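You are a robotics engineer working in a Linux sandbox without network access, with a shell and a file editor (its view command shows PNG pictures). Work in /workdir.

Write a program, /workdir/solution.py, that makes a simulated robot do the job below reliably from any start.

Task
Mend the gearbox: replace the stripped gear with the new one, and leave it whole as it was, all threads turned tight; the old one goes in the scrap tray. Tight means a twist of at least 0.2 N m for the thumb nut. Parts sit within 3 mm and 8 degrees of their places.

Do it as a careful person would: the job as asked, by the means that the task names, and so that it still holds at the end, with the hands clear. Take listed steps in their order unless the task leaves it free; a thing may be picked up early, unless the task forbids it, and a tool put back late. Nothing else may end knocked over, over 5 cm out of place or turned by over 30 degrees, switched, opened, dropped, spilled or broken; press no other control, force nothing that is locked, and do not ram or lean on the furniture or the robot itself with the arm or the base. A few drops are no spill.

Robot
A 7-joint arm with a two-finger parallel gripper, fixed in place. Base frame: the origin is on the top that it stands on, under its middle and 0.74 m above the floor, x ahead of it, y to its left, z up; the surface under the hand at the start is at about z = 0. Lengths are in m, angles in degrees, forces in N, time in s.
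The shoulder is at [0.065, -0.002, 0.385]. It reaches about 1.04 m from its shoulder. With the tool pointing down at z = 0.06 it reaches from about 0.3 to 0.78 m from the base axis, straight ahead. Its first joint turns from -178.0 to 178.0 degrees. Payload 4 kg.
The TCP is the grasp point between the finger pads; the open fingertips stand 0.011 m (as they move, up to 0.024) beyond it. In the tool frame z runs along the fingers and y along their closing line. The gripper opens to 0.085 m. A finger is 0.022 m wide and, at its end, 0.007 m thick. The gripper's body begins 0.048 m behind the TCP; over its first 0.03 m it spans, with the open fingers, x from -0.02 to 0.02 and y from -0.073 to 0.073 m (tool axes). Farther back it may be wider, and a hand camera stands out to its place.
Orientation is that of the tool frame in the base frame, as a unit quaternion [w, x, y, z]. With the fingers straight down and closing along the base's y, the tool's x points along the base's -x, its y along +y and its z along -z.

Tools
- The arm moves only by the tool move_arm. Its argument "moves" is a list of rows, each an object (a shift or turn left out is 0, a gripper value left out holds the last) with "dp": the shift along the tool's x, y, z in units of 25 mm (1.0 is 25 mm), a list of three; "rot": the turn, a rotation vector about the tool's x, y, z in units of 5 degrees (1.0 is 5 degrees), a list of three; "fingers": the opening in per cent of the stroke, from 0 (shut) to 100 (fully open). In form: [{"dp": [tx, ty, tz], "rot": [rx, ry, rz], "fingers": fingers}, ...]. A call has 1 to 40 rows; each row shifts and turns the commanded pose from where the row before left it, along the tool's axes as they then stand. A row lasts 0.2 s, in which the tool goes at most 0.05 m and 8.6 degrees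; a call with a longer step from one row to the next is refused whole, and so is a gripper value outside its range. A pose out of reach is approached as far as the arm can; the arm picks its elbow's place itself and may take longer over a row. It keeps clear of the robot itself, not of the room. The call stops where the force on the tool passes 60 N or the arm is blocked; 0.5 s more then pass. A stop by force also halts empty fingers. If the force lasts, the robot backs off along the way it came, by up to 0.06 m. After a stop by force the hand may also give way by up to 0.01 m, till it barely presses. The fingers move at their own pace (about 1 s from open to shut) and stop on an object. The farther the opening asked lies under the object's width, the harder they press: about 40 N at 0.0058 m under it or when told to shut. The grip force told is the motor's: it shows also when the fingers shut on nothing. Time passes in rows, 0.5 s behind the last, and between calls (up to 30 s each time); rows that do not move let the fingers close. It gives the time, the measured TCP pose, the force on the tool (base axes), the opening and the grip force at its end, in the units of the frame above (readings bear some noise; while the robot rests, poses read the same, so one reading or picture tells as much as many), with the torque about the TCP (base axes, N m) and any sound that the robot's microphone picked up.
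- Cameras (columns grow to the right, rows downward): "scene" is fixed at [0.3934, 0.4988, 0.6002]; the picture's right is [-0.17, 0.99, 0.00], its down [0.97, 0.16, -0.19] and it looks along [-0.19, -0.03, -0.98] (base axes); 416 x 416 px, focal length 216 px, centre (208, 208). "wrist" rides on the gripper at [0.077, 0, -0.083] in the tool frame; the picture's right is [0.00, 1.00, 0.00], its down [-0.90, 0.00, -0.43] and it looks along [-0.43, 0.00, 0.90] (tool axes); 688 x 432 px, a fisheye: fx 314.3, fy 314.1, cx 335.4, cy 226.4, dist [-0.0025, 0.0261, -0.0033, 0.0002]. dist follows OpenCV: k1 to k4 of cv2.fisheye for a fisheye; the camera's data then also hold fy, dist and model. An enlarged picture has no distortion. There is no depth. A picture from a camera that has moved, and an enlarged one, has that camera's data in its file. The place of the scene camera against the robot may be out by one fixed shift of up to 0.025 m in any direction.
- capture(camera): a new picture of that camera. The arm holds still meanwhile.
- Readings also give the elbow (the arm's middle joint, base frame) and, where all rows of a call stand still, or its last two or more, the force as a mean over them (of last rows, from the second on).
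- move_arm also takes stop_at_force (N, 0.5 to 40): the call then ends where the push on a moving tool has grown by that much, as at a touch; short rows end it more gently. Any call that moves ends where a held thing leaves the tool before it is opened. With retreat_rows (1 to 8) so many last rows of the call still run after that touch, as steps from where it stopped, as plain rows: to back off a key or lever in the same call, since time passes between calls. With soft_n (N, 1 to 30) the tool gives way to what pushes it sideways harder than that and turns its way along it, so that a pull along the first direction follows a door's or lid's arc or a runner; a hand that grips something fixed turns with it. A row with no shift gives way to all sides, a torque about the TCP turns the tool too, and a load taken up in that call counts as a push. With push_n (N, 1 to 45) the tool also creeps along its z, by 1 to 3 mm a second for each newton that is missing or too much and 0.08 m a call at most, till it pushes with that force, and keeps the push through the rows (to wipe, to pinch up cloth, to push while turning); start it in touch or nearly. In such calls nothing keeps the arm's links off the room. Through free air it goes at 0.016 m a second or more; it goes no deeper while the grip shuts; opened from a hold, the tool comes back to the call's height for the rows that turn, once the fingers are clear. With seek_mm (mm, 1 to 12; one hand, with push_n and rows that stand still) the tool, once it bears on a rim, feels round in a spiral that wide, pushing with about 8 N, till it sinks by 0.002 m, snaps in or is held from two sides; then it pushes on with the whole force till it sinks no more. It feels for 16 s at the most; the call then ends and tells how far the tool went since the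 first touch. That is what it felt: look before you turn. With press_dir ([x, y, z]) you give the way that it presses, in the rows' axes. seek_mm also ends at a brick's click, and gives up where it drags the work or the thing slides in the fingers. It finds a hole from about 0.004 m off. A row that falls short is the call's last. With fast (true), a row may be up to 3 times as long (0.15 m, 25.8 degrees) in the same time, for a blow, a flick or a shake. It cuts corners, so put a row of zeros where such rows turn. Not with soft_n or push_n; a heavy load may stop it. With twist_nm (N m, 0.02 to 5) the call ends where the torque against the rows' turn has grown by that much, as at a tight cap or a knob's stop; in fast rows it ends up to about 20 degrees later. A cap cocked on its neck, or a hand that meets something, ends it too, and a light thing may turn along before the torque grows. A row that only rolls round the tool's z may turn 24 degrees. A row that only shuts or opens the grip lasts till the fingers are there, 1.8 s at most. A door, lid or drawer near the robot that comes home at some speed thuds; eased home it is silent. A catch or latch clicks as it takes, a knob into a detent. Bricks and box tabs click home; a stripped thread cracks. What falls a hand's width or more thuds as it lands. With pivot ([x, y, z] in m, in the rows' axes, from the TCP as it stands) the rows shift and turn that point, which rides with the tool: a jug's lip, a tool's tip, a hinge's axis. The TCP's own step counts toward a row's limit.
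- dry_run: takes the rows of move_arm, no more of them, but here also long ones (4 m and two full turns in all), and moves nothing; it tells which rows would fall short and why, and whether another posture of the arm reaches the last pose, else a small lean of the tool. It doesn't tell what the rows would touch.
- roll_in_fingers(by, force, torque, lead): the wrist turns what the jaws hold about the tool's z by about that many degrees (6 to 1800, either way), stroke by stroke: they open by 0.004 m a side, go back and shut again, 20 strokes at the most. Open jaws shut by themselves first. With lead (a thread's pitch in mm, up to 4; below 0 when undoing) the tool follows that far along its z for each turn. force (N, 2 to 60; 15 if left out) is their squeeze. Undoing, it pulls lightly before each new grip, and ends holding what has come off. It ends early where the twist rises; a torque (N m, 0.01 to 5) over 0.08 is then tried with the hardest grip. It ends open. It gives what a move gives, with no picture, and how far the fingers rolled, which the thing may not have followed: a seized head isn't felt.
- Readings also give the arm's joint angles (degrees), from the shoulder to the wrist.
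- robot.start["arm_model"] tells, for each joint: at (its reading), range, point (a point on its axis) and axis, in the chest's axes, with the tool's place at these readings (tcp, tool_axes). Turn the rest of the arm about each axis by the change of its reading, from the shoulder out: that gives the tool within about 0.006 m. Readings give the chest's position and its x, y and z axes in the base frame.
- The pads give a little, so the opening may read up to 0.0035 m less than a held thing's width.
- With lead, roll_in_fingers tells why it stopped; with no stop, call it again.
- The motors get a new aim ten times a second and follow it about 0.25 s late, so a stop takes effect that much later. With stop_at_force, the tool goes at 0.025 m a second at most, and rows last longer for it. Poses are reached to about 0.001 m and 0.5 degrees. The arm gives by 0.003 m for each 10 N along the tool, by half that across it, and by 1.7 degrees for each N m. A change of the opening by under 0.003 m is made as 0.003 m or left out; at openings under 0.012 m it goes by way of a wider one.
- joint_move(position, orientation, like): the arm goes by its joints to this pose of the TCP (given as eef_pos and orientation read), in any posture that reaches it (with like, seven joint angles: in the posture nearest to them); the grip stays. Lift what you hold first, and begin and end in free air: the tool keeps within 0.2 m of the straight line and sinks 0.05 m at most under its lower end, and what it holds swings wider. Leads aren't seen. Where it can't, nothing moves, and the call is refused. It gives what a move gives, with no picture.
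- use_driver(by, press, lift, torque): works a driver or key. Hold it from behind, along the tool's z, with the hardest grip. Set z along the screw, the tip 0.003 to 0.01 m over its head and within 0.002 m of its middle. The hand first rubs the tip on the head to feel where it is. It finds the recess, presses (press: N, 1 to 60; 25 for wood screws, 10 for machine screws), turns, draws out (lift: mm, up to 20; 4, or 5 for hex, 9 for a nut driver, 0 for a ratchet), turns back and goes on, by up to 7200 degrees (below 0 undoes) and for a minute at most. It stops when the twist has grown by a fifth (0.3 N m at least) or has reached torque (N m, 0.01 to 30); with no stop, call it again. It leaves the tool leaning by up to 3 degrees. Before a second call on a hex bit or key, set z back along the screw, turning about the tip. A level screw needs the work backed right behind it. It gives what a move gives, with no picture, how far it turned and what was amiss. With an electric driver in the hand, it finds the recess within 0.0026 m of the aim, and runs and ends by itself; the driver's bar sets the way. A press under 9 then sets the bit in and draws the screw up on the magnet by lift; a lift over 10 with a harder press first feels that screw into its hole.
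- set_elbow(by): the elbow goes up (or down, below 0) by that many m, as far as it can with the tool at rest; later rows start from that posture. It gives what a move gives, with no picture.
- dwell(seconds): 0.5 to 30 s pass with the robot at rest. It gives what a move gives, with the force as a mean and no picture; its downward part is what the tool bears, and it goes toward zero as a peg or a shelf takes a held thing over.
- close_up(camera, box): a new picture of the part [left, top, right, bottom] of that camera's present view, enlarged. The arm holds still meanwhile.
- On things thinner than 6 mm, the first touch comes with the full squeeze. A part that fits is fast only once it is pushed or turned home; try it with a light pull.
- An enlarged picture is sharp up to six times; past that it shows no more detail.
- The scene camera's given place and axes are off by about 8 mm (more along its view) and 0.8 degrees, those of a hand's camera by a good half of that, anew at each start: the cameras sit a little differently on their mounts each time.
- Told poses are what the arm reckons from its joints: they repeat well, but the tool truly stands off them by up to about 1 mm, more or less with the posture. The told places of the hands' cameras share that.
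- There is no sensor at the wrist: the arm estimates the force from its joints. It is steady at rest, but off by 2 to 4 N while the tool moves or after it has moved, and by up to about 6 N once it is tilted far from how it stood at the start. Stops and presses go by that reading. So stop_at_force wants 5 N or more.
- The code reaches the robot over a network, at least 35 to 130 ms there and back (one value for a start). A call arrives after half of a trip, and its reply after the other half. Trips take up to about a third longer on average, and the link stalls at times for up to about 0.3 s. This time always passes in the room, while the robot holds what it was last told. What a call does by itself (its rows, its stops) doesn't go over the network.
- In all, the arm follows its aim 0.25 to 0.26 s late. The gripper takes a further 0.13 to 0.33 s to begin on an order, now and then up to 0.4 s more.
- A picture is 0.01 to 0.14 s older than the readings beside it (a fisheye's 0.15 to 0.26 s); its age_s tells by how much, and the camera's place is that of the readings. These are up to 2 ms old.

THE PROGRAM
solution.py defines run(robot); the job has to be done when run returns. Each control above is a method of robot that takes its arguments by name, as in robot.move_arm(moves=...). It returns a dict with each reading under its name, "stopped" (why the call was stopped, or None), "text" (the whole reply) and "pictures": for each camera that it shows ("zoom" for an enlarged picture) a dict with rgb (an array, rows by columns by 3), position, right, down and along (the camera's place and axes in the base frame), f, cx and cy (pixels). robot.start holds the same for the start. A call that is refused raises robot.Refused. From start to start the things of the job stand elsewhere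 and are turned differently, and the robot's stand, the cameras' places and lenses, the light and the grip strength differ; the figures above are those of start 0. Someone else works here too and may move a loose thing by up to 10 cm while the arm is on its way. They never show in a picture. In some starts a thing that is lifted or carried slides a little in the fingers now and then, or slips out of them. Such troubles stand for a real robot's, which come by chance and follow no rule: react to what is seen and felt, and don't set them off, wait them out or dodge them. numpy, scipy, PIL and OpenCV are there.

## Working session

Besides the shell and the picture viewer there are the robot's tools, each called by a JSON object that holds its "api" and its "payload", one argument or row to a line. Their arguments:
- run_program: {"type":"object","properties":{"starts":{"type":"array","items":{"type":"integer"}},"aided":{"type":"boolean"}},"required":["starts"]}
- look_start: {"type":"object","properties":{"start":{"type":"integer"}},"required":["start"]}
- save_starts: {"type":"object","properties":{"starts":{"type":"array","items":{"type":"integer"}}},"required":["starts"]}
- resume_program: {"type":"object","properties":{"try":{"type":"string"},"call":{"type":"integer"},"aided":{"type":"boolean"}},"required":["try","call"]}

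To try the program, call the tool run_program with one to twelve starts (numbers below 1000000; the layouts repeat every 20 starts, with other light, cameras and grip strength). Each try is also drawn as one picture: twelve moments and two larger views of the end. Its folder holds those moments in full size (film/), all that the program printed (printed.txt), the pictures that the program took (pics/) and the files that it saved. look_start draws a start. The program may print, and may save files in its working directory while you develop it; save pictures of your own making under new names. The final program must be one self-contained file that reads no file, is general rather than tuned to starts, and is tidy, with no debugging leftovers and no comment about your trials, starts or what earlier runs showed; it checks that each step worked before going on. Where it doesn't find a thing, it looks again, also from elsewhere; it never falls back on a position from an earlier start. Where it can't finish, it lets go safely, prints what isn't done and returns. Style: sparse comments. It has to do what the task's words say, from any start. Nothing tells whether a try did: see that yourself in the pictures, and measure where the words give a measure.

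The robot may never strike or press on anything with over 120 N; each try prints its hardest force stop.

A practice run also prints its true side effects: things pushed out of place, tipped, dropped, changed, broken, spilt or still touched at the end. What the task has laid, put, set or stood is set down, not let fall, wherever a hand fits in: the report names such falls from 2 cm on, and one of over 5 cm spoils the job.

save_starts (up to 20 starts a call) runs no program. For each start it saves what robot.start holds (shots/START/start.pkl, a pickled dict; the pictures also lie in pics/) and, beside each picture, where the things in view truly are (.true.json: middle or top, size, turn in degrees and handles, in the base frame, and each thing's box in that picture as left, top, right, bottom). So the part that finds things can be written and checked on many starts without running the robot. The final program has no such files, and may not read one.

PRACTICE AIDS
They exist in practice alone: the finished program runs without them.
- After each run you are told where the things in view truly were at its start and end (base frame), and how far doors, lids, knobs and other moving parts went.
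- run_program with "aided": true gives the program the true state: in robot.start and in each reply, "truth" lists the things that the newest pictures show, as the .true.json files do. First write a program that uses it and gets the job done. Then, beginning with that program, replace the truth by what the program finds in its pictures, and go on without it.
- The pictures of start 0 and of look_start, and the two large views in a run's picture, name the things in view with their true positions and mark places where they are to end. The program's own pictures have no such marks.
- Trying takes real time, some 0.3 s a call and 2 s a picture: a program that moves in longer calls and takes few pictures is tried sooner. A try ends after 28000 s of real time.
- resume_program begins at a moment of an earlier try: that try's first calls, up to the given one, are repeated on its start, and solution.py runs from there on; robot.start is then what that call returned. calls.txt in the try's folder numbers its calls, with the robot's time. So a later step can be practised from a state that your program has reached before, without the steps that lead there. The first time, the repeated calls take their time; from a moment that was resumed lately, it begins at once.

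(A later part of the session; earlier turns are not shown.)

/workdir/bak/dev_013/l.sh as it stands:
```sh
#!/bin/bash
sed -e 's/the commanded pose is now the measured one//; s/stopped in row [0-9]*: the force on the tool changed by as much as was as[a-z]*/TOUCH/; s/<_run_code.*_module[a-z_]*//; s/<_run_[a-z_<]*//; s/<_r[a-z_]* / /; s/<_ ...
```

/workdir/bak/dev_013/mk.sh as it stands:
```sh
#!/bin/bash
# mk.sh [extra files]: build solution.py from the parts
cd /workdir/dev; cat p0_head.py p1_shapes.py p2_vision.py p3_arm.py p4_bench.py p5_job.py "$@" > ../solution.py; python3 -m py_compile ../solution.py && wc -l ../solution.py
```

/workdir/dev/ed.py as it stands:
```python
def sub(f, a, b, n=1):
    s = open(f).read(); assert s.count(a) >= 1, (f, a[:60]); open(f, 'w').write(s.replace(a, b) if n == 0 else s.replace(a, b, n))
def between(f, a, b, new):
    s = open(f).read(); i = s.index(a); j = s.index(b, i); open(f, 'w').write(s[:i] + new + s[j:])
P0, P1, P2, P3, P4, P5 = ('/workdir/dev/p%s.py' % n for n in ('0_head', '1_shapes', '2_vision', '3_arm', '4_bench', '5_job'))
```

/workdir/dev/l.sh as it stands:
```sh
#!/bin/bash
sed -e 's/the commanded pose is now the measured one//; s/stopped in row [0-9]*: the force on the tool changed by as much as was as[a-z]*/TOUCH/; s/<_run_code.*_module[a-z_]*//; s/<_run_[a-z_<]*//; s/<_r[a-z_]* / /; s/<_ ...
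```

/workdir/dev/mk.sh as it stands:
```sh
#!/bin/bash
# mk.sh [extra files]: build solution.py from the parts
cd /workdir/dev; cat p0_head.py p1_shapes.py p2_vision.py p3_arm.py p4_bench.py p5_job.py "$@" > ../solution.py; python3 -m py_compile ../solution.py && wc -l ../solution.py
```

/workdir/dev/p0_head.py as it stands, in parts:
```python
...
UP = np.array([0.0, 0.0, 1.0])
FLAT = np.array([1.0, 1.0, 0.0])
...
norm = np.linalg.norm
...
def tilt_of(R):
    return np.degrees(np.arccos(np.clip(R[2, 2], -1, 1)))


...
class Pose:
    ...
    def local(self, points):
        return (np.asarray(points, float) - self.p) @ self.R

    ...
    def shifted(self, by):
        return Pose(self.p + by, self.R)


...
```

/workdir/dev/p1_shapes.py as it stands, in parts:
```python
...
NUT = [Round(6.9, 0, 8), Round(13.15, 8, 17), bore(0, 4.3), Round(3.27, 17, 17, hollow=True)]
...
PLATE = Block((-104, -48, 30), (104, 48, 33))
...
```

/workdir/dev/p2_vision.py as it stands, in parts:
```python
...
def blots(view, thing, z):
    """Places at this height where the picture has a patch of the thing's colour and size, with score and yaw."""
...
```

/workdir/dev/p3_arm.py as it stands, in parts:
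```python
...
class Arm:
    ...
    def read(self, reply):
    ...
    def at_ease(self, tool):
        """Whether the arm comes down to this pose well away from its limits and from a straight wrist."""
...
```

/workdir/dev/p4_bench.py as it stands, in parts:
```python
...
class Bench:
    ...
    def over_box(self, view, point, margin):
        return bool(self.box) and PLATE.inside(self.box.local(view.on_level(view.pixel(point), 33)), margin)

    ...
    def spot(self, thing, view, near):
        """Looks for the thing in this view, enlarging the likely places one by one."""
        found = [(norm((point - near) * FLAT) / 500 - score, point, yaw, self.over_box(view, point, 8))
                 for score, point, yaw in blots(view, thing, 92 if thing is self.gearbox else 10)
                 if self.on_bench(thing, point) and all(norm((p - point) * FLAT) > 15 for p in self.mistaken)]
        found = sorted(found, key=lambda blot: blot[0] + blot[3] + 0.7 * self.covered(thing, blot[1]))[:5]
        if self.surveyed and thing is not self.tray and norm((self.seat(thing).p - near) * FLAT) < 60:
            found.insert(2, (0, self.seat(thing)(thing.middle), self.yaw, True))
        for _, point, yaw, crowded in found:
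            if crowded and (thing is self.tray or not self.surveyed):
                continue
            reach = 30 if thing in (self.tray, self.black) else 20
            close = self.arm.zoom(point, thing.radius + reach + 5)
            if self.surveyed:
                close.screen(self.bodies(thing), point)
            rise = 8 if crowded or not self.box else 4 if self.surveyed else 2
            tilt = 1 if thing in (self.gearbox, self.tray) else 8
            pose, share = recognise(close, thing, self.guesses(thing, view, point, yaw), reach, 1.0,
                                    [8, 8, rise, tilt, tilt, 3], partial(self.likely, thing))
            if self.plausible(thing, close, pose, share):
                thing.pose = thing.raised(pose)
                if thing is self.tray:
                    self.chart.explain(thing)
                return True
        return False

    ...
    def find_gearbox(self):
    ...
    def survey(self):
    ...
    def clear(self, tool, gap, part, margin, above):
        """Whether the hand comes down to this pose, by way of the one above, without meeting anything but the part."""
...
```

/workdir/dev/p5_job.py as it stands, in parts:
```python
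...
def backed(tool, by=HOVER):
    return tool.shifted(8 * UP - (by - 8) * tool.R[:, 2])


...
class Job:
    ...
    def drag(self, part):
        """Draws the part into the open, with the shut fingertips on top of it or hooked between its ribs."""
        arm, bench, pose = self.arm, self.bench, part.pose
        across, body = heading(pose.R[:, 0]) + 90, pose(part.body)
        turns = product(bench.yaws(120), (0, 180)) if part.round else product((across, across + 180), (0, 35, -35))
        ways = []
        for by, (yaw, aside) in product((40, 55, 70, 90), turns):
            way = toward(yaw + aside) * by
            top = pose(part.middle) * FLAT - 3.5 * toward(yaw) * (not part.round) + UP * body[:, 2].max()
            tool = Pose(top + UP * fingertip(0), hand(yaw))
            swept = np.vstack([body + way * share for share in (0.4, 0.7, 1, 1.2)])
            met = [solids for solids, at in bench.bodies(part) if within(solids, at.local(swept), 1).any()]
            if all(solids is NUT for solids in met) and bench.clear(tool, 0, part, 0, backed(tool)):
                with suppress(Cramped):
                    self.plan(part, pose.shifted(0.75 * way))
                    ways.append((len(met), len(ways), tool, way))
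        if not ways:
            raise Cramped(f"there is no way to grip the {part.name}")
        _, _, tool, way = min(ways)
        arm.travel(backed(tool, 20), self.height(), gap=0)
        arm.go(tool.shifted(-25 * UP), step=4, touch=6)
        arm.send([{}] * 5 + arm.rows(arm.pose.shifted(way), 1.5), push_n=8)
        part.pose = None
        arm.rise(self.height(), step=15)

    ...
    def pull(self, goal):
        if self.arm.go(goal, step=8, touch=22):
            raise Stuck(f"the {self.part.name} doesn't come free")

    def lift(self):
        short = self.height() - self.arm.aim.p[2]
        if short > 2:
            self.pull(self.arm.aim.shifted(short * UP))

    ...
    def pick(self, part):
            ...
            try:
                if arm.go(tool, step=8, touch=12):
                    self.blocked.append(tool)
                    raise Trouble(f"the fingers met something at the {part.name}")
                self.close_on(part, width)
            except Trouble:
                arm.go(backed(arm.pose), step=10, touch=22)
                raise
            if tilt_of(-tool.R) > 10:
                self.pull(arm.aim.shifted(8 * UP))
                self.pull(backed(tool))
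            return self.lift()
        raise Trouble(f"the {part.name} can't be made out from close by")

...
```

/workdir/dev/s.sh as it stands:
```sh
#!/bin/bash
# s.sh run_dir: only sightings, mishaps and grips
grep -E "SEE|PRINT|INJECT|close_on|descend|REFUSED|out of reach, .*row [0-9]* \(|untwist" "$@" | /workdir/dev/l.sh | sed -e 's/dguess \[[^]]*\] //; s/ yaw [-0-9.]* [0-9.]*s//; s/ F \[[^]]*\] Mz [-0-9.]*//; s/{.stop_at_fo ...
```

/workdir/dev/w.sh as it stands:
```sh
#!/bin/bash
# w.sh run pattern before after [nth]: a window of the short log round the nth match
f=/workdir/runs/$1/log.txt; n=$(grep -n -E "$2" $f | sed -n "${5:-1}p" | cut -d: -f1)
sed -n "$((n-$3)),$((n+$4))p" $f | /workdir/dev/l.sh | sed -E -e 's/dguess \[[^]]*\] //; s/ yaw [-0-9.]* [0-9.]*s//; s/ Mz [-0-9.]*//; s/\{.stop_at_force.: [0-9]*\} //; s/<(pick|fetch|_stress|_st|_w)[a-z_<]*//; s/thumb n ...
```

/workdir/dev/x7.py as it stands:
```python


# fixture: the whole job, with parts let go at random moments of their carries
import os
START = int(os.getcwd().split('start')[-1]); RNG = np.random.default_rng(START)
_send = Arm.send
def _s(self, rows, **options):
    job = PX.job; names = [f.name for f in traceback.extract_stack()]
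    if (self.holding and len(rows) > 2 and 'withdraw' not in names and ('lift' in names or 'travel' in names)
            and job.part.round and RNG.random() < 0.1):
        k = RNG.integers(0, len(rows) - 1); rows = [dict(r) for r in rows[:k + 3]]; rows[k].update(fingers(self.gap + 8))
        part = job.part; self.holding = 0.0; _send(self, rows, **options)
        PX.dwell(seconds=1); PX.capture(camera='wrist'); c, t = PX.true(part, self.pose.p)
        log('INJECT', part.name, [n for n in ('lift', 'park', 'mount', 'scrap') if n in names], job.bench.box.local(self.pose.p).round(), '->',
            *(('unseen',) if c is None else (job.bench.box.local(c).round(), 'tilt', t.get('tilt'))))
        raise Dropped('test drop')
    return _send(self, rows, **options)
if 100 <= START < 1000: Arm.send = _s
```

```bash
cd /workdir; dev/s.sh runs/025_start1009/log.txt | grep -v "off[4-9]\|off10" | tail -32 | cut -c1-140; dev/w.sh 025_start1006 "fingers missed" 12 3 1
```

```text
155 331 travel<drop<_walls p [129.1 -318.8 152.1] gap 26.9 q [-118 34 -28 145 17 -12 36] ['out of reach, approached as far as the arm can: r
PRINT nut: the arm didn't get there: out of reach
INJECT nut box [-121. -18. 0.] -> [87. 1. 97.] tilt 0
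 SEE 30 spot nut share 0.53 off0 [114.1 -229.2 11.9] tilt 90 ERR [1.3 0.8 -1.1] tilt 90
PRINT nut: there is no way to grip the thumb nut
 SEE 32 spot nut share 0.37 off2 [157.4 -441.5 46.] tilt 89 ERR [23. 143.6 -50.9] tilt 0
PRINT nut: there is no way to grip the thumb nut
 SEE 34 spot nut share 0.63 off0 [127.1 -586.1 87.2] tilt 4 ERR [0.4 -0.1 -1.4] tilt 0
 SEE 38 spot nut share 0.62 off0 [127.8 -585.1 87.5] tilt 5 ERR [1.2 0.5 -1.] tilt 0
 SEE 39 spot nut share 0.58 off1 [123.3 -471. 71.3] tilt 90 ERR [-11.2 115. -25.7] tilt 0
 SEE 42 spot nut share 0.60 off0 [125.1 -584.7 87.3] tilt 2 ERR [-0.7 1. -1.2] tilt 0
 SEE 43 spot nut share 0.35 off2 [157.6 -476. 100.1] tilt 78 ERR [23.3 110. 4.8] tilt 0
 SEE 46 spot nut share 0.65 off0 [127.8 -585.4 88.4] tilt 3 ERR [1.5 0.2 -0.2] tilt 0
 SEE 47 spot nut share 0.24 off0 [112.1 -478.8 108.6] tilt 91 ERR [-22.4 108.2 11.5] tilt 0
 SEE 50 spot nut share 0.64 off0 [126.2 -584.7 88.3] tilt 1 ERR [0.2 1.1 -0.2] tilt 0
 SEE 51 spot nut share 0.40 off1 [124.8 -455.9 35.1] tilt 25 ERR [1.4 127.5 -54.2] tilt 0
 SEE 54 spot nut share 0.62 off0 [126. -585.9 88.5] tilt 2 ERR [0. -0.2 -0.] tilt 0
PRINT nut: the thumb nut is not to be seen
 SEE 58 spot nut share 0.52 off0 [113.9 -229.1 12.3] tilt 90 ERR [1.2 0.9 -0.7] tilt 90
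205 421 travel<drag<_walls p [111.5 -222.6 118.7] gap 0.0 q [-124 74 -85 144 83 75 -124] ['out of reach, approached as far as the arm can: r
PRINT nut: the arm didn't get there: out of reach
 SEE 60 spot nut share 0.51 off0 [114.3 -228.2 11.1] tilt 90 ERR [1.4 1.8 -2.] tilt 90
212 438 travel<drag<_walls p [111.4 -223.1 119.8] gap 0.0 q [-124 74 -86 145 83 74 -124] ['out of reach, approached as far as the arm can: r
PRINT nut: the arm didn't get there: out of reach
 SEE 62 spot nut share 0.51 off0 [114.3 -228.4 11.3] tilt 90 ERR [1.5 1.7 -1.7] tilt 90
219 455 travel<drag<_walls p [112.8 -222.4 119.6] gap 0.0 q [-124 74 -86 144 83 74 -124] ['out of reach, approached as far as the arm can: r
PRINT nut: the arm didn't get there: out of reach
 SEE 64 spot nut share 0.48 off0 [114.1 -230.1 13.1] tilt 91 ERR [1.4 -0.1 -0.] tilt 90
226 471 travel<drag<_walls p [112.6 -223.8 107.8] gap 0.0 q [-123 78 -85 145 86 78 -126] ['out of reach, approached as far as the arm can: r
PRINT nut: the arm didn't get there: out of reach
PRINT FAIL the nut can't be managed
PRINT The gearbox is mended.
rise<drop p [593 -69 199] F [-0 -0 0] gap 42 q [-10 65 -4 41 1 101 -5] 
INJECT disc box [-133 -8 0.] -> [-135 -17 10.] tilt 7
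 SEE 18 spot disc share 0.68 off0 [587 -58 1] tilt 7 ERR [1 -0 -1] tilt 7
travel p [587 -58 144.] F [0 1 2] gap 76 q [-10 47 -7 87 7 46 1] 
travel p [586 -58 66] F [1 1 -0] gap 76 q [-9 54 -5 88 8 36 0] 
 SEE 19 confirm disc share 0.64 off0 [585 -58 2] tilt 7 ERR [0 0 -0] tilt 7
travel p [585 -58 66] F [0 0 0] gap 76 q [-9 54 -5 89 8 36 0] 
pick p [586 -57 20] F [1 0 1] gap 76 q [-9 59 -5 88 8 32 0] 
grip<close_on p [587 -59 25] F [1 -2 6] gap 35 q [-10 59 -5 88 7 32 0] 
grip<check_grip<close_on p [587 -59 25] F [1 -0 -0] gap 64 q [-10 59 -5 87 8 32 0] 
pick p [588 -60 70] F [-0 1 -1] gap 64 q [-10 54 -6 88 7 37 0] 
PRINT disc: the fingers missed the encoder disc
 SEE 21 spot disc share 0.64 off0 [588 -50 -0] tilt 5 ERR [1 0 -2] tilt 4
```

```bash
cd /workdir; cat > /tmp/e.py <<'E'
exec(open('/workdir/dev/ed.py').read())
sub(P4,'''        found = [(norm((point - near) * FLAT) / 500 - score, point, yaw, self.over_box(view, point, 8))
                 for score, point, yaw in blots(view, thing, 92 if thing is self.gearbox else 10)
''','''        level, radius = (92, 5000) if thing is self.gearbox else (10, 500)
        found = [(norm((point - near) * FLAT) / radius - score, point, yaw, self.over_box(view, point, 8))
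                 for score, point, yaw in blots(view, thing, level)
''')
sub(P5,'''            if all(solids is NUT for solids in met) and bench.clear(tool, 0, part, 0, backed(tool)):
''','''            if all(s is NUT for s in met) and arm.at_ease(tool) and bench.clear(tool, 0, part, 0, backed(tool)):
''')
sub(P5,'''    def lift(self):
''','''    def slide_out(self):
        """Slides the held part out from under the gearbox's plate, if it has got there."""
        arm, box, edge = self.arm, self.bench.box, PLATE.hi[1] + 4
        P = box.local((arm.pose @ self.held)(self.part.skin))
        y = P[(np.abs(P) < [PLATE.hi[0] - 4, edge - 2, PLATE.lo[2] - 2]).all(1), 1]
        if len(y):
            self.pull(arm.aim.shifted(box.R[:, 1] * np.sign(y.mean()) * (edge - np.abs(y).min()) + 2 * UP))

    def lift(self):
''')
sub(P5,'''            if tilt_of(-tool.R) > 10:
                self.pull(arm.aim.shifted(8 * UP))
                self.pull(backed(tool))
''','''            self.slide_out()
            if tilt_of(-tool.R) > 10:
                self.pull(arm.aim.shifted(8 * UP))
                self.pull(backed(arm.aim.shifted(-8 * UP)))
''')
E
python3 /tmp/e.py; cat > dev/x9.py <<'E'


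# fixture: only the finding
import os
START = int(os.getcwd().split('start')[-1])
def _find(self):
    self.bench.find_gearbox(); self.bench.survey(); self.todo = []
if 2000 <= START < 3000: Job.work = _find
E
dev/mk.sh h.py x7.py x8.py x9.py
```

```text
1651 ../solution.py
```

{"api": "run_program", "payload": {
  "starts": [1023,2000,2003,2004,2007,2009,2010,2013,2015,2012,2002,2014],
  "aided": true
}}

```text
start 1023: the program ran to its end; ended at 591 s after 305 calls; force stops 0; side effects: none; picture: runs/027_start1023/film.png
truly, at the start (base frame, m): new gear middle [0.292, -0.745, 0.025], turned -80.0 degrees; black gear middle [0.126, -0.5, 0.064], turned -90.0 degrees; blue gear middle [0.126, -0.54, 0.061], turned -87.0 degrees; encoder disc middle [0.126, -0.54, 0.077], turned -90.0 degrees; bearing bridge middle [0.126, -0.5, 0.093], turned -90.0 degrees; thumb nut middle [0.126, -0.414, 0.097], turned -90.0 degrees; thumb nut middle [0.126, -0.586, 0.097], turned -90.0 degrees; stripped gear middle [0.126, -0.46, 0.059], turned -90.0 degrees; scrap top [0.176, -0.23, 0.004], turned -90.0 degrees; leaflet middle [0.403, -0.416, 0.133], turned -82.0 degrees; scrap tray middle [0.176, -0.23, 0.014], turned -90.0 degrees
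truly, at the end (base frame, m): new gear middle [0.016, -0.4, 0.025], turned -106.0 degrees; black gear middle [0.126, -0.5, 0.064], turned -90.0 degrees; blue gear middle [0.126, -0.54, 0.061], turned -87.0 degrees; encoder disc middle [0.126, -0.54, 0.077], turned -90.0 degrees; bearing bridge middle [0.126, -0.5, 0.093], turned -90.0 degrees; thumb nut middle [0.076, -0.34, 0.009], turned -66.0 degrees; thumb nut middle [0.126, -0.586, 0.097], turned -91.0 degrees; stripped gear middle [0.126, -0.46, 0.059], turned -90.0 degrees; scrap top [0.176, -0.229, 0.004], turned -90.0 degrees; scrap tray middle [0.176, -0.229, 0.014], turned -90.0 degrees; leaflet middle [0.403, -0.416, 0.133], turned -82.0 degrees
new gear: the arm didn't get there: out of reach
new gear: the arm didn't get there: out of reach
thumb nut: the arm didn't get there: out of reach
The gearbox is mended.

start 2000: the program ran to its end; ended at 42 s after 24 calls; force stops 0; side effects: none; picture: runs/027_start2000/film.png
truly, at the start (base frame, m): new gear middle [0.114, 0.255, 0.025], turned 3.0 degrees; black gear middle [0.301, 0.335, 0.064], turned -135.0 degrees; blue gear middle [0.273, 0.307, 0.061], turned -132.0 degrees; encoder disc middle [0.273, 0.307, 0.077], turned -135.0 degrees; bearing bridge middle [0.301, 0.335, 0.093], turned -135.0 degrees; thumb nut middle [0.362, 0.396, 0.097], turned -135.0 degrees; thumb nut middle [0.24, 0.274, 0.097], turned -135.0 degrees; stripped gear middle [0.33, 0.363, 0.059], turned -135.0 degrees; scrap top [0.528, 0.491, 0.004], turned -135.0 degrees; leaflet middle [0.552, 0.123, 0.133], turned -137.0 degrees; scrap tray middle [0.528, 0.491, 0.014], turned -135.0 degrees
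truly, at the end (base frame, m): new gear middle [0.114, 0.255, 0.025], turned 3.0 degrees; black gear middle [0.301, 0.335, 0.064], turned -135.0 degrees; blue gear middle [0.273, 0.307, 0.061], turned -132.0 degrees; encoder disc middle [0.273, 0.307, 0.077], turned -135.0 degrees; bearing bridge middle [0.301, 0.335, 0.093], turned -135.0 degrees; thumb nut middle [0.362, 0.396, 0.097], turned -135.0 degrees; thumb nut middle [0.24, 0.274, 0.097], turned -135.0 degrees; stripped gear middle [0.33, 0.363, 0.059], turned -135.0 degrees; scrap top [0.528, 0.491, 0.004], turned -135.0 degrees; leaflet middle [0.552, 0.123, 0.133], turned -137.0 degrees; scrap tray middle [0.528, 0.491, 0.014], turned -135.0 degrees
The gearbox is mended.

start 2003: the program ran to its end; ended at 39 s after 22 calls; force stops 0; side effects: none; picture: runs/027_start2003/film.png
truly, at the start (base frame, m): new gear middle [0.292, -0.745, 0.025], turned -80.0 degrees; black gear middle [0.126, -0.5, 0.064], turned -90.0 degrees; blue gear middle [0.126, -0.54, 0.061], turned -87.0 degrees; encoder disc middle [0.126, -0.54, 0.077], turned -90.0 degrees; bearing bridge middle [0.126, -0.5, 0.093], turned -90.0 degrees; thumb nut middle [0.126, -0.414, 0.097], turned -90.0 degrees; thumb nut middle [0.126, -0.586, 0.097], turned -90.0 degrees; stripped gear middle [0.126, -0.46, 0.059], turned -90.0 degrees; scrap top [0.176, -0.23, 0.004], turned -90.0 degrees; leaflet middle [0.403, -0.416, 0.133], turned -82.0 degrees; scrap tray middle [0.176, -0.23, 0.014], turned -90.0 degrees
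truly, at the end (base frame, m): new gear middle [0.292, -0.745, 0.025], turned -80.0 degrees; black gear middle [0.126, -0.5, 0.064], turned -90.0 degrees; encoder disc middle [0.126, -0.54, 0.077], turned -90.0 degrees; bearing bridge middle [0.126, -0.5, 0.093], turned -90.0 degrees; thumb nut middle [0.126, -0.414, 0.097], turned -90.0 degrees; thumb nut middle [0.126, -0.586, 0.097], turned -90.0 degrees; stripped gear middle [0.126, -0.46, 0.059], turned -90.0 degrees; scrap top [0.176, -0.23, 0.004], turned -90.0 degrees; leaflet middle [0.403, -0.416, 0.133], turned -82.0 degrees
The gearbox is mended.

start 2004: the program ran to its end; ended at 39 s after 24 calls; force stops 0; side effects: none; picture: runs/027_start2004/film.png
truly, at the start (base frame, m): new gear middle [0.218, -0.799, 0.025], turned -171.0 degrees; black gear middle [0.126, -0.5, 0.064], turned -90.0 degrees; blue gear middle [0.126, -0.54, 0.061], turned -87.0 degrees; encoder disc middle [0.126, -0.54, 0.077], turned -90.0 degrees; bearing bridge middle [0.126, -0.5, 0.093], turned -90.0 degrees; thumb nut middle [0.126, -0.414, 0.097], turned -90.0 degrees; thumb nut middle [0.126, -0.586, 0.097], turned -90.0 degrees; stripped gear middle [0.126, -0.46, 0.059], turned -90.0 degrees; scrap top [0.176, -0.23, 0.004], turned -90.0 degrees
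truly, at the end (base frame, m): new gear middle [0.218, -0.799, 0.025], turned -171.0 degrees; black gear middle [0.126, -0.5, 0.064], turned -90.0 degrees; blue gear middle [0.126, -0.54, 0.061], turned -87.0 degrees; encoder disc middle [0.126, -0.54, 0.077], turned -90.0 degrees; bearing bridge middle [0.126, -0.5, 0.093], turned -90.0 degrees; thumb nut middle [0.126, -0.414, 0.097], turned -90.0 degrees; thumb nut middle [0.126, -0.586, 0.097], turned -90.0 degrees; stripped gear middle [0.126, -0.46, 0.059], turned -90.0 degrees; scrap top [0.176, -0.23, 0.004], turned -90.0 degrees; leaflet middle [0.398, -0.415, 0.133], turned -104.0 degrees
The gearbox is mended.

start 2007: the program ran to its end; ended at 39 s after 20 calls; force stops 0; side effects: none; picture: runs/027_start2007/film.png
truly, at the start (base frame, m): new gear middle [0.048, -0.632, 0.025], turned 72.0 degrees; black gear middle [0.126, -0.5, 0.064], turned -90.0 degrees; blue gear middle [0.126, -0.54, 0.061], turned -87.0 degrees; encoder disc middle [0.126, -0.54, 0.077], turned -90.0 degrees; bearing bridge middle [0.126, -0.5, 0.093], turned -90.0 degrees; thumb nut middle [0.126, -0.414, 0.097], turned -90.0 degrees; thumb nut middle [0.126, -0.586, 0.097], turned -90.0 degrees; stripped gear middle [0.126, -0.46, 0.059], turned -90.0 degrees; scrap top [0.223, -0.494, 0.004], turned -94.0 degrees; leaflet middle [0.437, -0.471, 0.133], turned -85.0 degrees; scrap tray middle [0.223, -0.494, 0.014], turned -94.0 degrees
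truly, at the end (base frame, m): new gear middle [0.048, -0.632, 0.025], turned 72.0 degrees; black gear middle [0.126, -0.5, 0.064], turned -90.0 degrees; blue gear middle [0.126, -0.54, 0.061], turned -87.0 degrees; encoder disc middle [0.126, -0.54, 0.077], turned -90.0 degrees; bearing bridge middle [0.126, -0.5, 0.093], turned -90.0 degrees; thumb nut middle [0.126, -0.414, 0.097], turned -90.0 degrees; thumb nut middle [0.126, -0.586, 0.097], turned -90.0 degrees; stripped gear middle [0.126, -0.46, 0.059], turned -90.0 degrees; scrap top [0.223, -0.494, 0.004], turned -94.0 degrees; scrap tray middle [0.223, -0.494, 0.014], turned -94.0 degrees; leaflet middle [0.437, -0.471, 0.133], turned -85.0 degrees
The gearbox is mended.

start 2009: the program ran to its end; ended at 39 s after 23 calls; force stops 0; side effects: none; picture: runs/027_start2009/film.png
truly, at the start (base frame, m): new gear middle [0.071, -0.716, 0.025], turned 70.0 degrees; black gear middle [0.126, -0.5, 0.064], turned -90.0 degrees; blue gear middle [0.126, -0.54, 0.061], turned -87.0 degrees; encoder disc middle [0.126, -0.54, 0.077], turned -90.0 degrees; bearing bridge middle [0.126, -0.5, 0.093], turned -90.0 degrees; thumb nut middle [0.126, -0.414, 0.097], turned -90.0 degrees; thumb nut middle [0.126, -0.586, 0.097], turned -90.0 degrees; stripped gear middle [0.126, -0.46, 0.059], turned -90.0 degrees; scrap top [0.176, -0.23, 0.004], turned -90.0 degrees
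truly, at the end (base frame, m): new gear middle [0.071, -0.716, 0.025], turned 70.0 degrees; black gear middle [0.126, -0.5, 0.064], turned -90.0 degrees; encoder disc middle [0.126, -0.54, 0.077], turned -90.0 degrees; bearing bridge middle [0.126, -0.5, 0.093], turned -90.0 degrees; thumb nut middle [0.126, -0.414, 0.097], turned -90.0 degrees; thumb nut middle [0.126, -0.586, 0.097], turned -90.0 degrees; stripped gear middle [0.126, -0.46, 0.059], turned -90.0 degrees; scrap top [0.176, -0.23, 0.004], turned -90.0 degrees; leaflet middle [0.421, -0.398, 0.133], turned -95.0 degrees
The gearbox is mended.

start 2010: the program ran to its end; ended at 41 s after 25 calls; force stops 0; side effects: none; picture: runs/027_start2010/film.png
truly, at the start (base frame, m): new gear middle [0.39, -0.18, 0.025], turned 59.0 degrees; black gear middle [0.45, -0.076, 0.064], turned -180.0 degrees; blue gear middle [0.41, -0.076, 0.061], turned -177.0 degrees; encoder disc middle [0.41, -0.076, 0.077], turned 180.0 degrees; bearing bridge middle [0.45, -0.076, 0.093], turned 180.0 degrees; thumb nut middle [0.536, -0.076, 0.097], turned 180.0 degrees; thumb nut middle [0.364, -0.076, 0.097], turned 180.0 degrees; stripped gear middle [0.49, -0.076, 0.059], turned 180.0 degrees; scrap top [0.72, -0.126, 0.004], turned 180.0 degrees; leaflet middle [0.489, -0.345, 0.133], turned -179.0 degrees; scrap tray middle [0.72, -0.126, 0.014], turned 180.0 degrees
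truly, at the end (base frame, m): new gear middle [0.39, -0.18, 0.025], turned 59.0 degrees; black gear middle [0.45, -0.076, 0.064], turned -180.0 degrees; blue gear middle [0.41, -0.076, 0.061], turned -177.0 degrees; encoder disc middle [0.41, -0.076, 0.077], turned 180.0 degrees; bearing bridge middle [0.45, -0.076, 0.093], turned 180.0 degrees; thumb nut middle [0.536, -0.076, 0.097], turned 180.0 degrees; thumb nut middle [0.364, -0.076, 0.097], turned 180.0 degrees; stripped gear middle [0.49, -0.076, 0.059], turned 180.0 degrees; scrap top [0.72, -0.126, 0.004], turned 180.0 degrees; leaflet middle [0.489, -0.345, 0.133], turned -179.0 degrees; scrap tray middle [0.72, -0.126, 0.014], turned 180.0 degrees
The gearbox is mended.

start 2013: the program ran to its end; ended at 42 s after 24 calls; force stops 0; side effects: none; picture: runs/027_start2013/film.png
truly, at the start (base frame, m): new gear middle [0.31, 0.394, 0.025], turned -154.0 degrees; black gear middle [0.372, 0.264, 0.064], turned -135.0 degrees; blue gear middle [0.344, 0.236, 0.061], turned -132.0 degrees; encoder disc middle [0.344, 0.236, 0.077], turned -135.0 degrees; bearing bridge middle [0.372, 0.264, 0.093], turned -135.0 degrees; thumb nut middle [0.433, 0.325, 0.097], turned -135.0 degrees; thumb nut middle [0.311, 0.204, 0.097], turned -135.0 degrees; stripped gear middle [0.4, 0.293, 0.059], turned -135.0 degrees; scrap top [0.598, 0.42, 0.004], turned -135.0 degrees
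truly, at the end (base frame, m): new gear middle [0.31, 0.394, 0.025], turned -154.0 degrees; black gear middle [0.372, 0.264, 0.064], turned -135.0 degrees; blue gear middle [0.344, 0.236, 0.061], turned -132.0 degrees; encoder disc middle [0.344, 0.236, 0.077], turned -135.0 degrees; bearing bridge middle [0.372, 0.264, 0.093], turned -135.0 degrees; thumb nut middle [0.433, 0.325, 0.097], turned -135.0 degrees; thumb nut middle [0.311, 0.204, 0.097], turned -135.0 degrees; stripped gear middle [0.4, 0.293, 0.059], turned -135.0 degrees; scrap top [0.598, 0.42, 0.004], turned -135.0 degrees; leaflet middle [0.561, 0.078, 0.133], turned -128.0 degrees; scrap tray middle [0.598, 0.42, 0.014], turned -135.0 degrees
The gearbox is mended.

start 2015: the program ran to its end; ended at 41 s after 23 calls; force stops 0; side effects: none; picture: runs/027_start2015/film.png
truly, at the start (base frame, m): new gear middle [0.228, 0.179, 0.025], turned 130.0 degrees; black gear middle [0.301, 0.335, 0.064], turned -135.0 degrees; blue gear middle [0.273, 0.307, 0.061], turned -132.0 degrees; encoder disc middle [0.273, 0.307, 0.077], turned -135.0 degrees; bearing bridge middle [0.301, 0.335, 0.093], turned -135.0 degrees; thumb nut middle [0.362, 0.396, 0.097], turned -135.0 degrees; thumb nut middle [0.24, 0.274, 0.097], turned -135.0 degrees; stripped gear middle [0.33, 0.363, 0.059], turned -135.0 degrees; scrap top [0.528, 0.491, 0.004], turned -135.0 degrees; leaflet middle [0.506, 0.223, 0.133], turned -134.0 degrees
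truly, at the end (base frame, m): new gear middle [0.228, 0.179, 0.025], turned 130.0 degrees; black gear middle [0.301, 0.335, 0.064], turned -135.0 degrees; blue gear middle [0.273, 0.307, 0.061], turned -132.0 degrees; encoder disc middle [0.273, 0.307, 0.077], turned -135.0 degrees; bearing bridge middle [0.301, 0.335, 0.093], turned -135.0 degrees; thumb nut middle [0.362, 0.396, 0.097], turned -135.0 degrees; thumb nut middle [0.24, 0.274, 0.097], turned -135.0 degrees; stripped gear middle [0.33, 0.363, 0.059], turned -135.0 degrees; scrap top [0.528, 0.491, 0.004], turned -135.0 degrees; leaflet middle [0.506, 0.223, 0.133], turned -134.0 degrees
The gearbox is mended.

start 2012: the program ran to its end; ended at 38 s after 23 calls; force stops 0; side effects: none; picture: runs/027_start2012/film.png
truly, at the start (base frame, m): new gear middle [0.049, -0.804, 0.025], turned -124.0 degrees; black gear middle [0.026, -0.5, 0.064], turned -90.0 degrees; blue gear middle [0.026, -0.54, 0.061], turned -87.0 degrees; encoder disc middle [0.026, -0.54, 0.077], turned -90.0 degrees; bearing bridge middle [0.026, -0.5, 0.093], turned -90.0 degrees; thumb nut middle [0.026, -0.414, 0.097], turned -90.0 degrees; thumb nut middle [0.026, -0.586, 0.097], turned -90.0 degrees; stripped gear middle [0.026, -0.46, 0.059], turned -90.0 degrees; scrap top [0.076, -0.23, 0.004], turned -90.0 degrees; leaflet middle [0.278, -0.394, 0.133], turned -81.0 degrees; scrap tray middle [0.076, -0.23, 0.014], turned -90.0 degrees
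truly, at the end (base frame, m): new gear middle [0.049, -0.804, 0.025], turned -124.0 degrees; black gear middle [0.026, -0.5, 0.064], turned -90.0 degrees; encoder disc middle [0.026, -0.54, 0.077], turned -90.0 degrees; bearing bridge middle [0.026, -0.5, 0.093], turned -90.0 degrees; thumb nut middle [0.026, -0.414, 0.097], turned -90.0 degrees; thumb nut middle [0.026, -0.586, 0.097], turned -90.0 degrees; stripped gear middle [0.026, -0.46, 0.059], turned -90.0 degrees; scrap top [0.076, -0.23, 0.004], turned -90.0 degrees; leaflet middle [0.278, -0.394, 0.133], turned -81.0 degrees
The gearbox is mended.

start 2002: the program ran to its end; ended at 41 s after 24 calls; force stops 0; side effects: none; picture: runs/027_start2002/film.png
truly, at the start (base frame, m): new gear middle [0.404, 0.149, 0.025], turned 106.0 degrees; black gear middle [0.372, 0.264, 0.064], turned -135.0 degrees; blue gear middle [0.344, 0.236, 0.061], turned -132.0 degrees; encoder disc middle [0.344, 0.236, 0.077], turned -135.0 degrees; bearing bridge middle [0.372, 0.264, 0.093], turned -135.0 degrees; thumb nut middle [0.433, 0.325, 0.097], turned -135.0 degrees; thumb nut middle [0.311, 0.204, 0.097], turned -135.0 degrees; stripped gear middle [0.4, 0.293, 0.059], turned -135.0 degrees; scrap top [0.598, 0.42, 0.004], turned -135.0 degrees
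truly, at the end (base frame, m): new gear middle [0.404, 0.149, 0.025], turned 106.0 degrees; black gear middle [0.372, 0.264, 0.064], turned -135.0 degrees; blue gear middle [0.344, 0.236, 0.061], turned -132.0 degrees; encoder disc middle [0.344, 0.236, 0.077], turned -135.0 degrees; bearing bridge middle [0.372, 0.264, 0.093], turned -135.0 degrees; thumb nut middle [0.433, 0.325, 0.097], turned -135.0 degrees; thumb nut middle [0.311, 0.204, 0.097], turned -135.0 degrees; stripped gear middle [0.4, 0.293, 0.059], turned -135.0 degrees; scrap top [0.598, 0.42, 0.004], turned -135.0 degrees; leaflet middle [0.537, 0.046, 0.133], turned -136.0 degrees; scrap tray middle [0.598, 0.42, 0.014], turned -135.0 degrees
The gearbox is mended.

start 2014: the program ran to its end; ended at 36 s after 20 calls; force stops 0; side effects: none; picture: runs/027_start2014/film.png
truly, at the start (base frame, m): new gear middle [0.213, -0.488, 0.025], turned 171.0 degrees; black gear middle [0.126, -0.5, 0.064], turned -90.0 degrees; blue gear middle [0.126, -0.54, 0.061], turned -87.0 degrees; encoder disc middle [0.126, -0.54, 0.077], turned -90.0 degrees; bearing bridge middle [0.126, -0.5, 0.093], turned -90.0 degrees; thumb nut middle [0.126, -0.414, 0.097], turned -90.0 degrees; thumb nut middle [0.126, -0.586, 0.097], turned -90.0 degrees; stripped gear middle [0.126, -0.46, 0.059], turned -90.0 degrees; scrap top [0.176, -0.23, 0.004], turned -90.0 degrees
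truly, at the end (base frame, m): new gear middle [0.213, -0.488, 0.025], turned 171.0 degrees; black gear middle [0.126, -0.5, 0.064], turned -90.0 degrees; blue gear middle [0.126, -0.54, 0.061], turned -87.0 degrees; encoder disc middle [0.126, -0.54, 0.077], turned -90.0 degrees; bearing bridge middle [0.126, -0.5, 0.093], turned -90.0 degrees; thumb nut middle [0.126, -0.414, 0.097], turned -90.0 degrees; thumb nut middle [0.126, -0.586, 0.097], turned -90.0 degrees; stripped gear middle [0.126, -0.46, 0.059], turned -90.0 degrees; scrap top [0.176, -0.23, 0.004], turned -90.0 degrees; leaflet middle [0.416, -0.429, 0.133], turned -88.0 degrees
The gearbox is mended.
```

```bash
cd /workdir; for d in runs/027_start2*; do echo -n "${d##*start}: "; grep SEE $d/log.txt | sed -E 's/.*SEE [0-9]+ spot ([a-z]+) ?[a-z]* share ([0-9.]+) off([0-9]+)[A-Z]* .*ERR \[ *([-0-9.]+) +([-0-9.]+) +([-0-9.]+) *\].*/\1 \2 (\4 \5 \6)/' | tr '\n' ';' | cut -c1-330; echo; done; dev/mk.sh h.py
```

```text
2000: gearbox 0.51 (3.7 0.7 3.1);gearbox 0.63 (3.6 3.2 -0.4);new 0.61 (1.2 -0.9 -0.3);scrap 0.58 (1.4 -0.2 -0.2);

2002: gearbox 0.53 (-2.1 -4.7 -11.9);gearbox 0.59 (-6.4 -4.6 -11.8);new 0.62 (0.5 0.6 -0.2);scrap 0.49 (-0.2 0.3 1.4);

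2003: gearbox 0.49 (0.5 -2.9 -6.4);gearbox 0.64 (-0.1 -2.4 -6.1);scrap 0.60 (1.1 -0.5 -1.2);new 0.10 (-168.2 129.6 -8.9);new 0.09 (-137.7 420.7 -7.5);new 0.62 (-0.1 -0.7 0.3);

2004: gearbox 0.49 (3.1 -0.3 2.3);gearbox 0.64 (2.3 -0.9 1.9);scrap 0.63 (-0.1 -0.6 -0.7);new 0.05 (40.8 296.5 -8.);new 0.18 (80.8 311.6 -0.9);new 0.19 (-79.2 201.6 -7.7);new 0.09 (-85.5 433.6 0.1);new 0.66 (2.5 -0.3 0.7);

2007: gearbox 0.45 (1.4 -9.4 -3.9);gearbox 0.60 (-2.6 -8.4 -4.2);scrap 0.42 (0.1 -1.6 -1.);new 0.61 (-0.7 -1. -0.1);

2009: gearbox 0.49 (-0.5 0.9 3.3);gearbox 0.55 (-1.6 -0.3 3.6);scrap 0.62 (-3.6 -9.7 7.4);new 0.11 (62.3 398.9 -7.9);new 0.12 (51.9 100.4 -8.4);new 0.65 (-0.7 -1.3 0.5);

2010: gearbox 0.54 (2.2 0.8 1.5);gearbox 0.54 (2.8 0.8 1.6);new 0.62 (2.1 -0.1 -0.8);scrap 0.63 (2.4 -0.9 0.9);

2012: gearbox 0.60 (-2.9 -4. 3.3);gearbox 0.61 (-2.1 -4.8 1.5);scrap 0.64 (1.2 -1.2 -1.1);new 0.09 (-16.5 488.9 -7.8);new 0.09 (-34.5 525.1 -7.9);new 0.07 (-39. 581.5 -7.9);new 0.62 (1.1 -1.5 1.3);

2013: gearbox 0.47 (3.6 -8.2 -7.7);gearbox 0.60 (-5.9 -7.8 -8.8);new 0.64 (0.3 1.2 -0.3);scrap 0.54 (1. 1.3 -0.4);

2014: gearbox 0.42 (3.7 2.4 -4.8);gearbox 0.65 (2.1 3.8 -3.9);scrap 0.61 (-0.1 0.1 -1.1);new 0.57 (0.2 -0.8 0.9);

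2015: gearbox 0.56 (-2.1 -0.5 -2.2);gearbox 0.60 (-1.5 -0.5 -1.5);new 0.63 (-0.3 -0.3 -1.5);scrap 0.63 (1.3 -1.2 -0.1);

1597 ../solution.py
```

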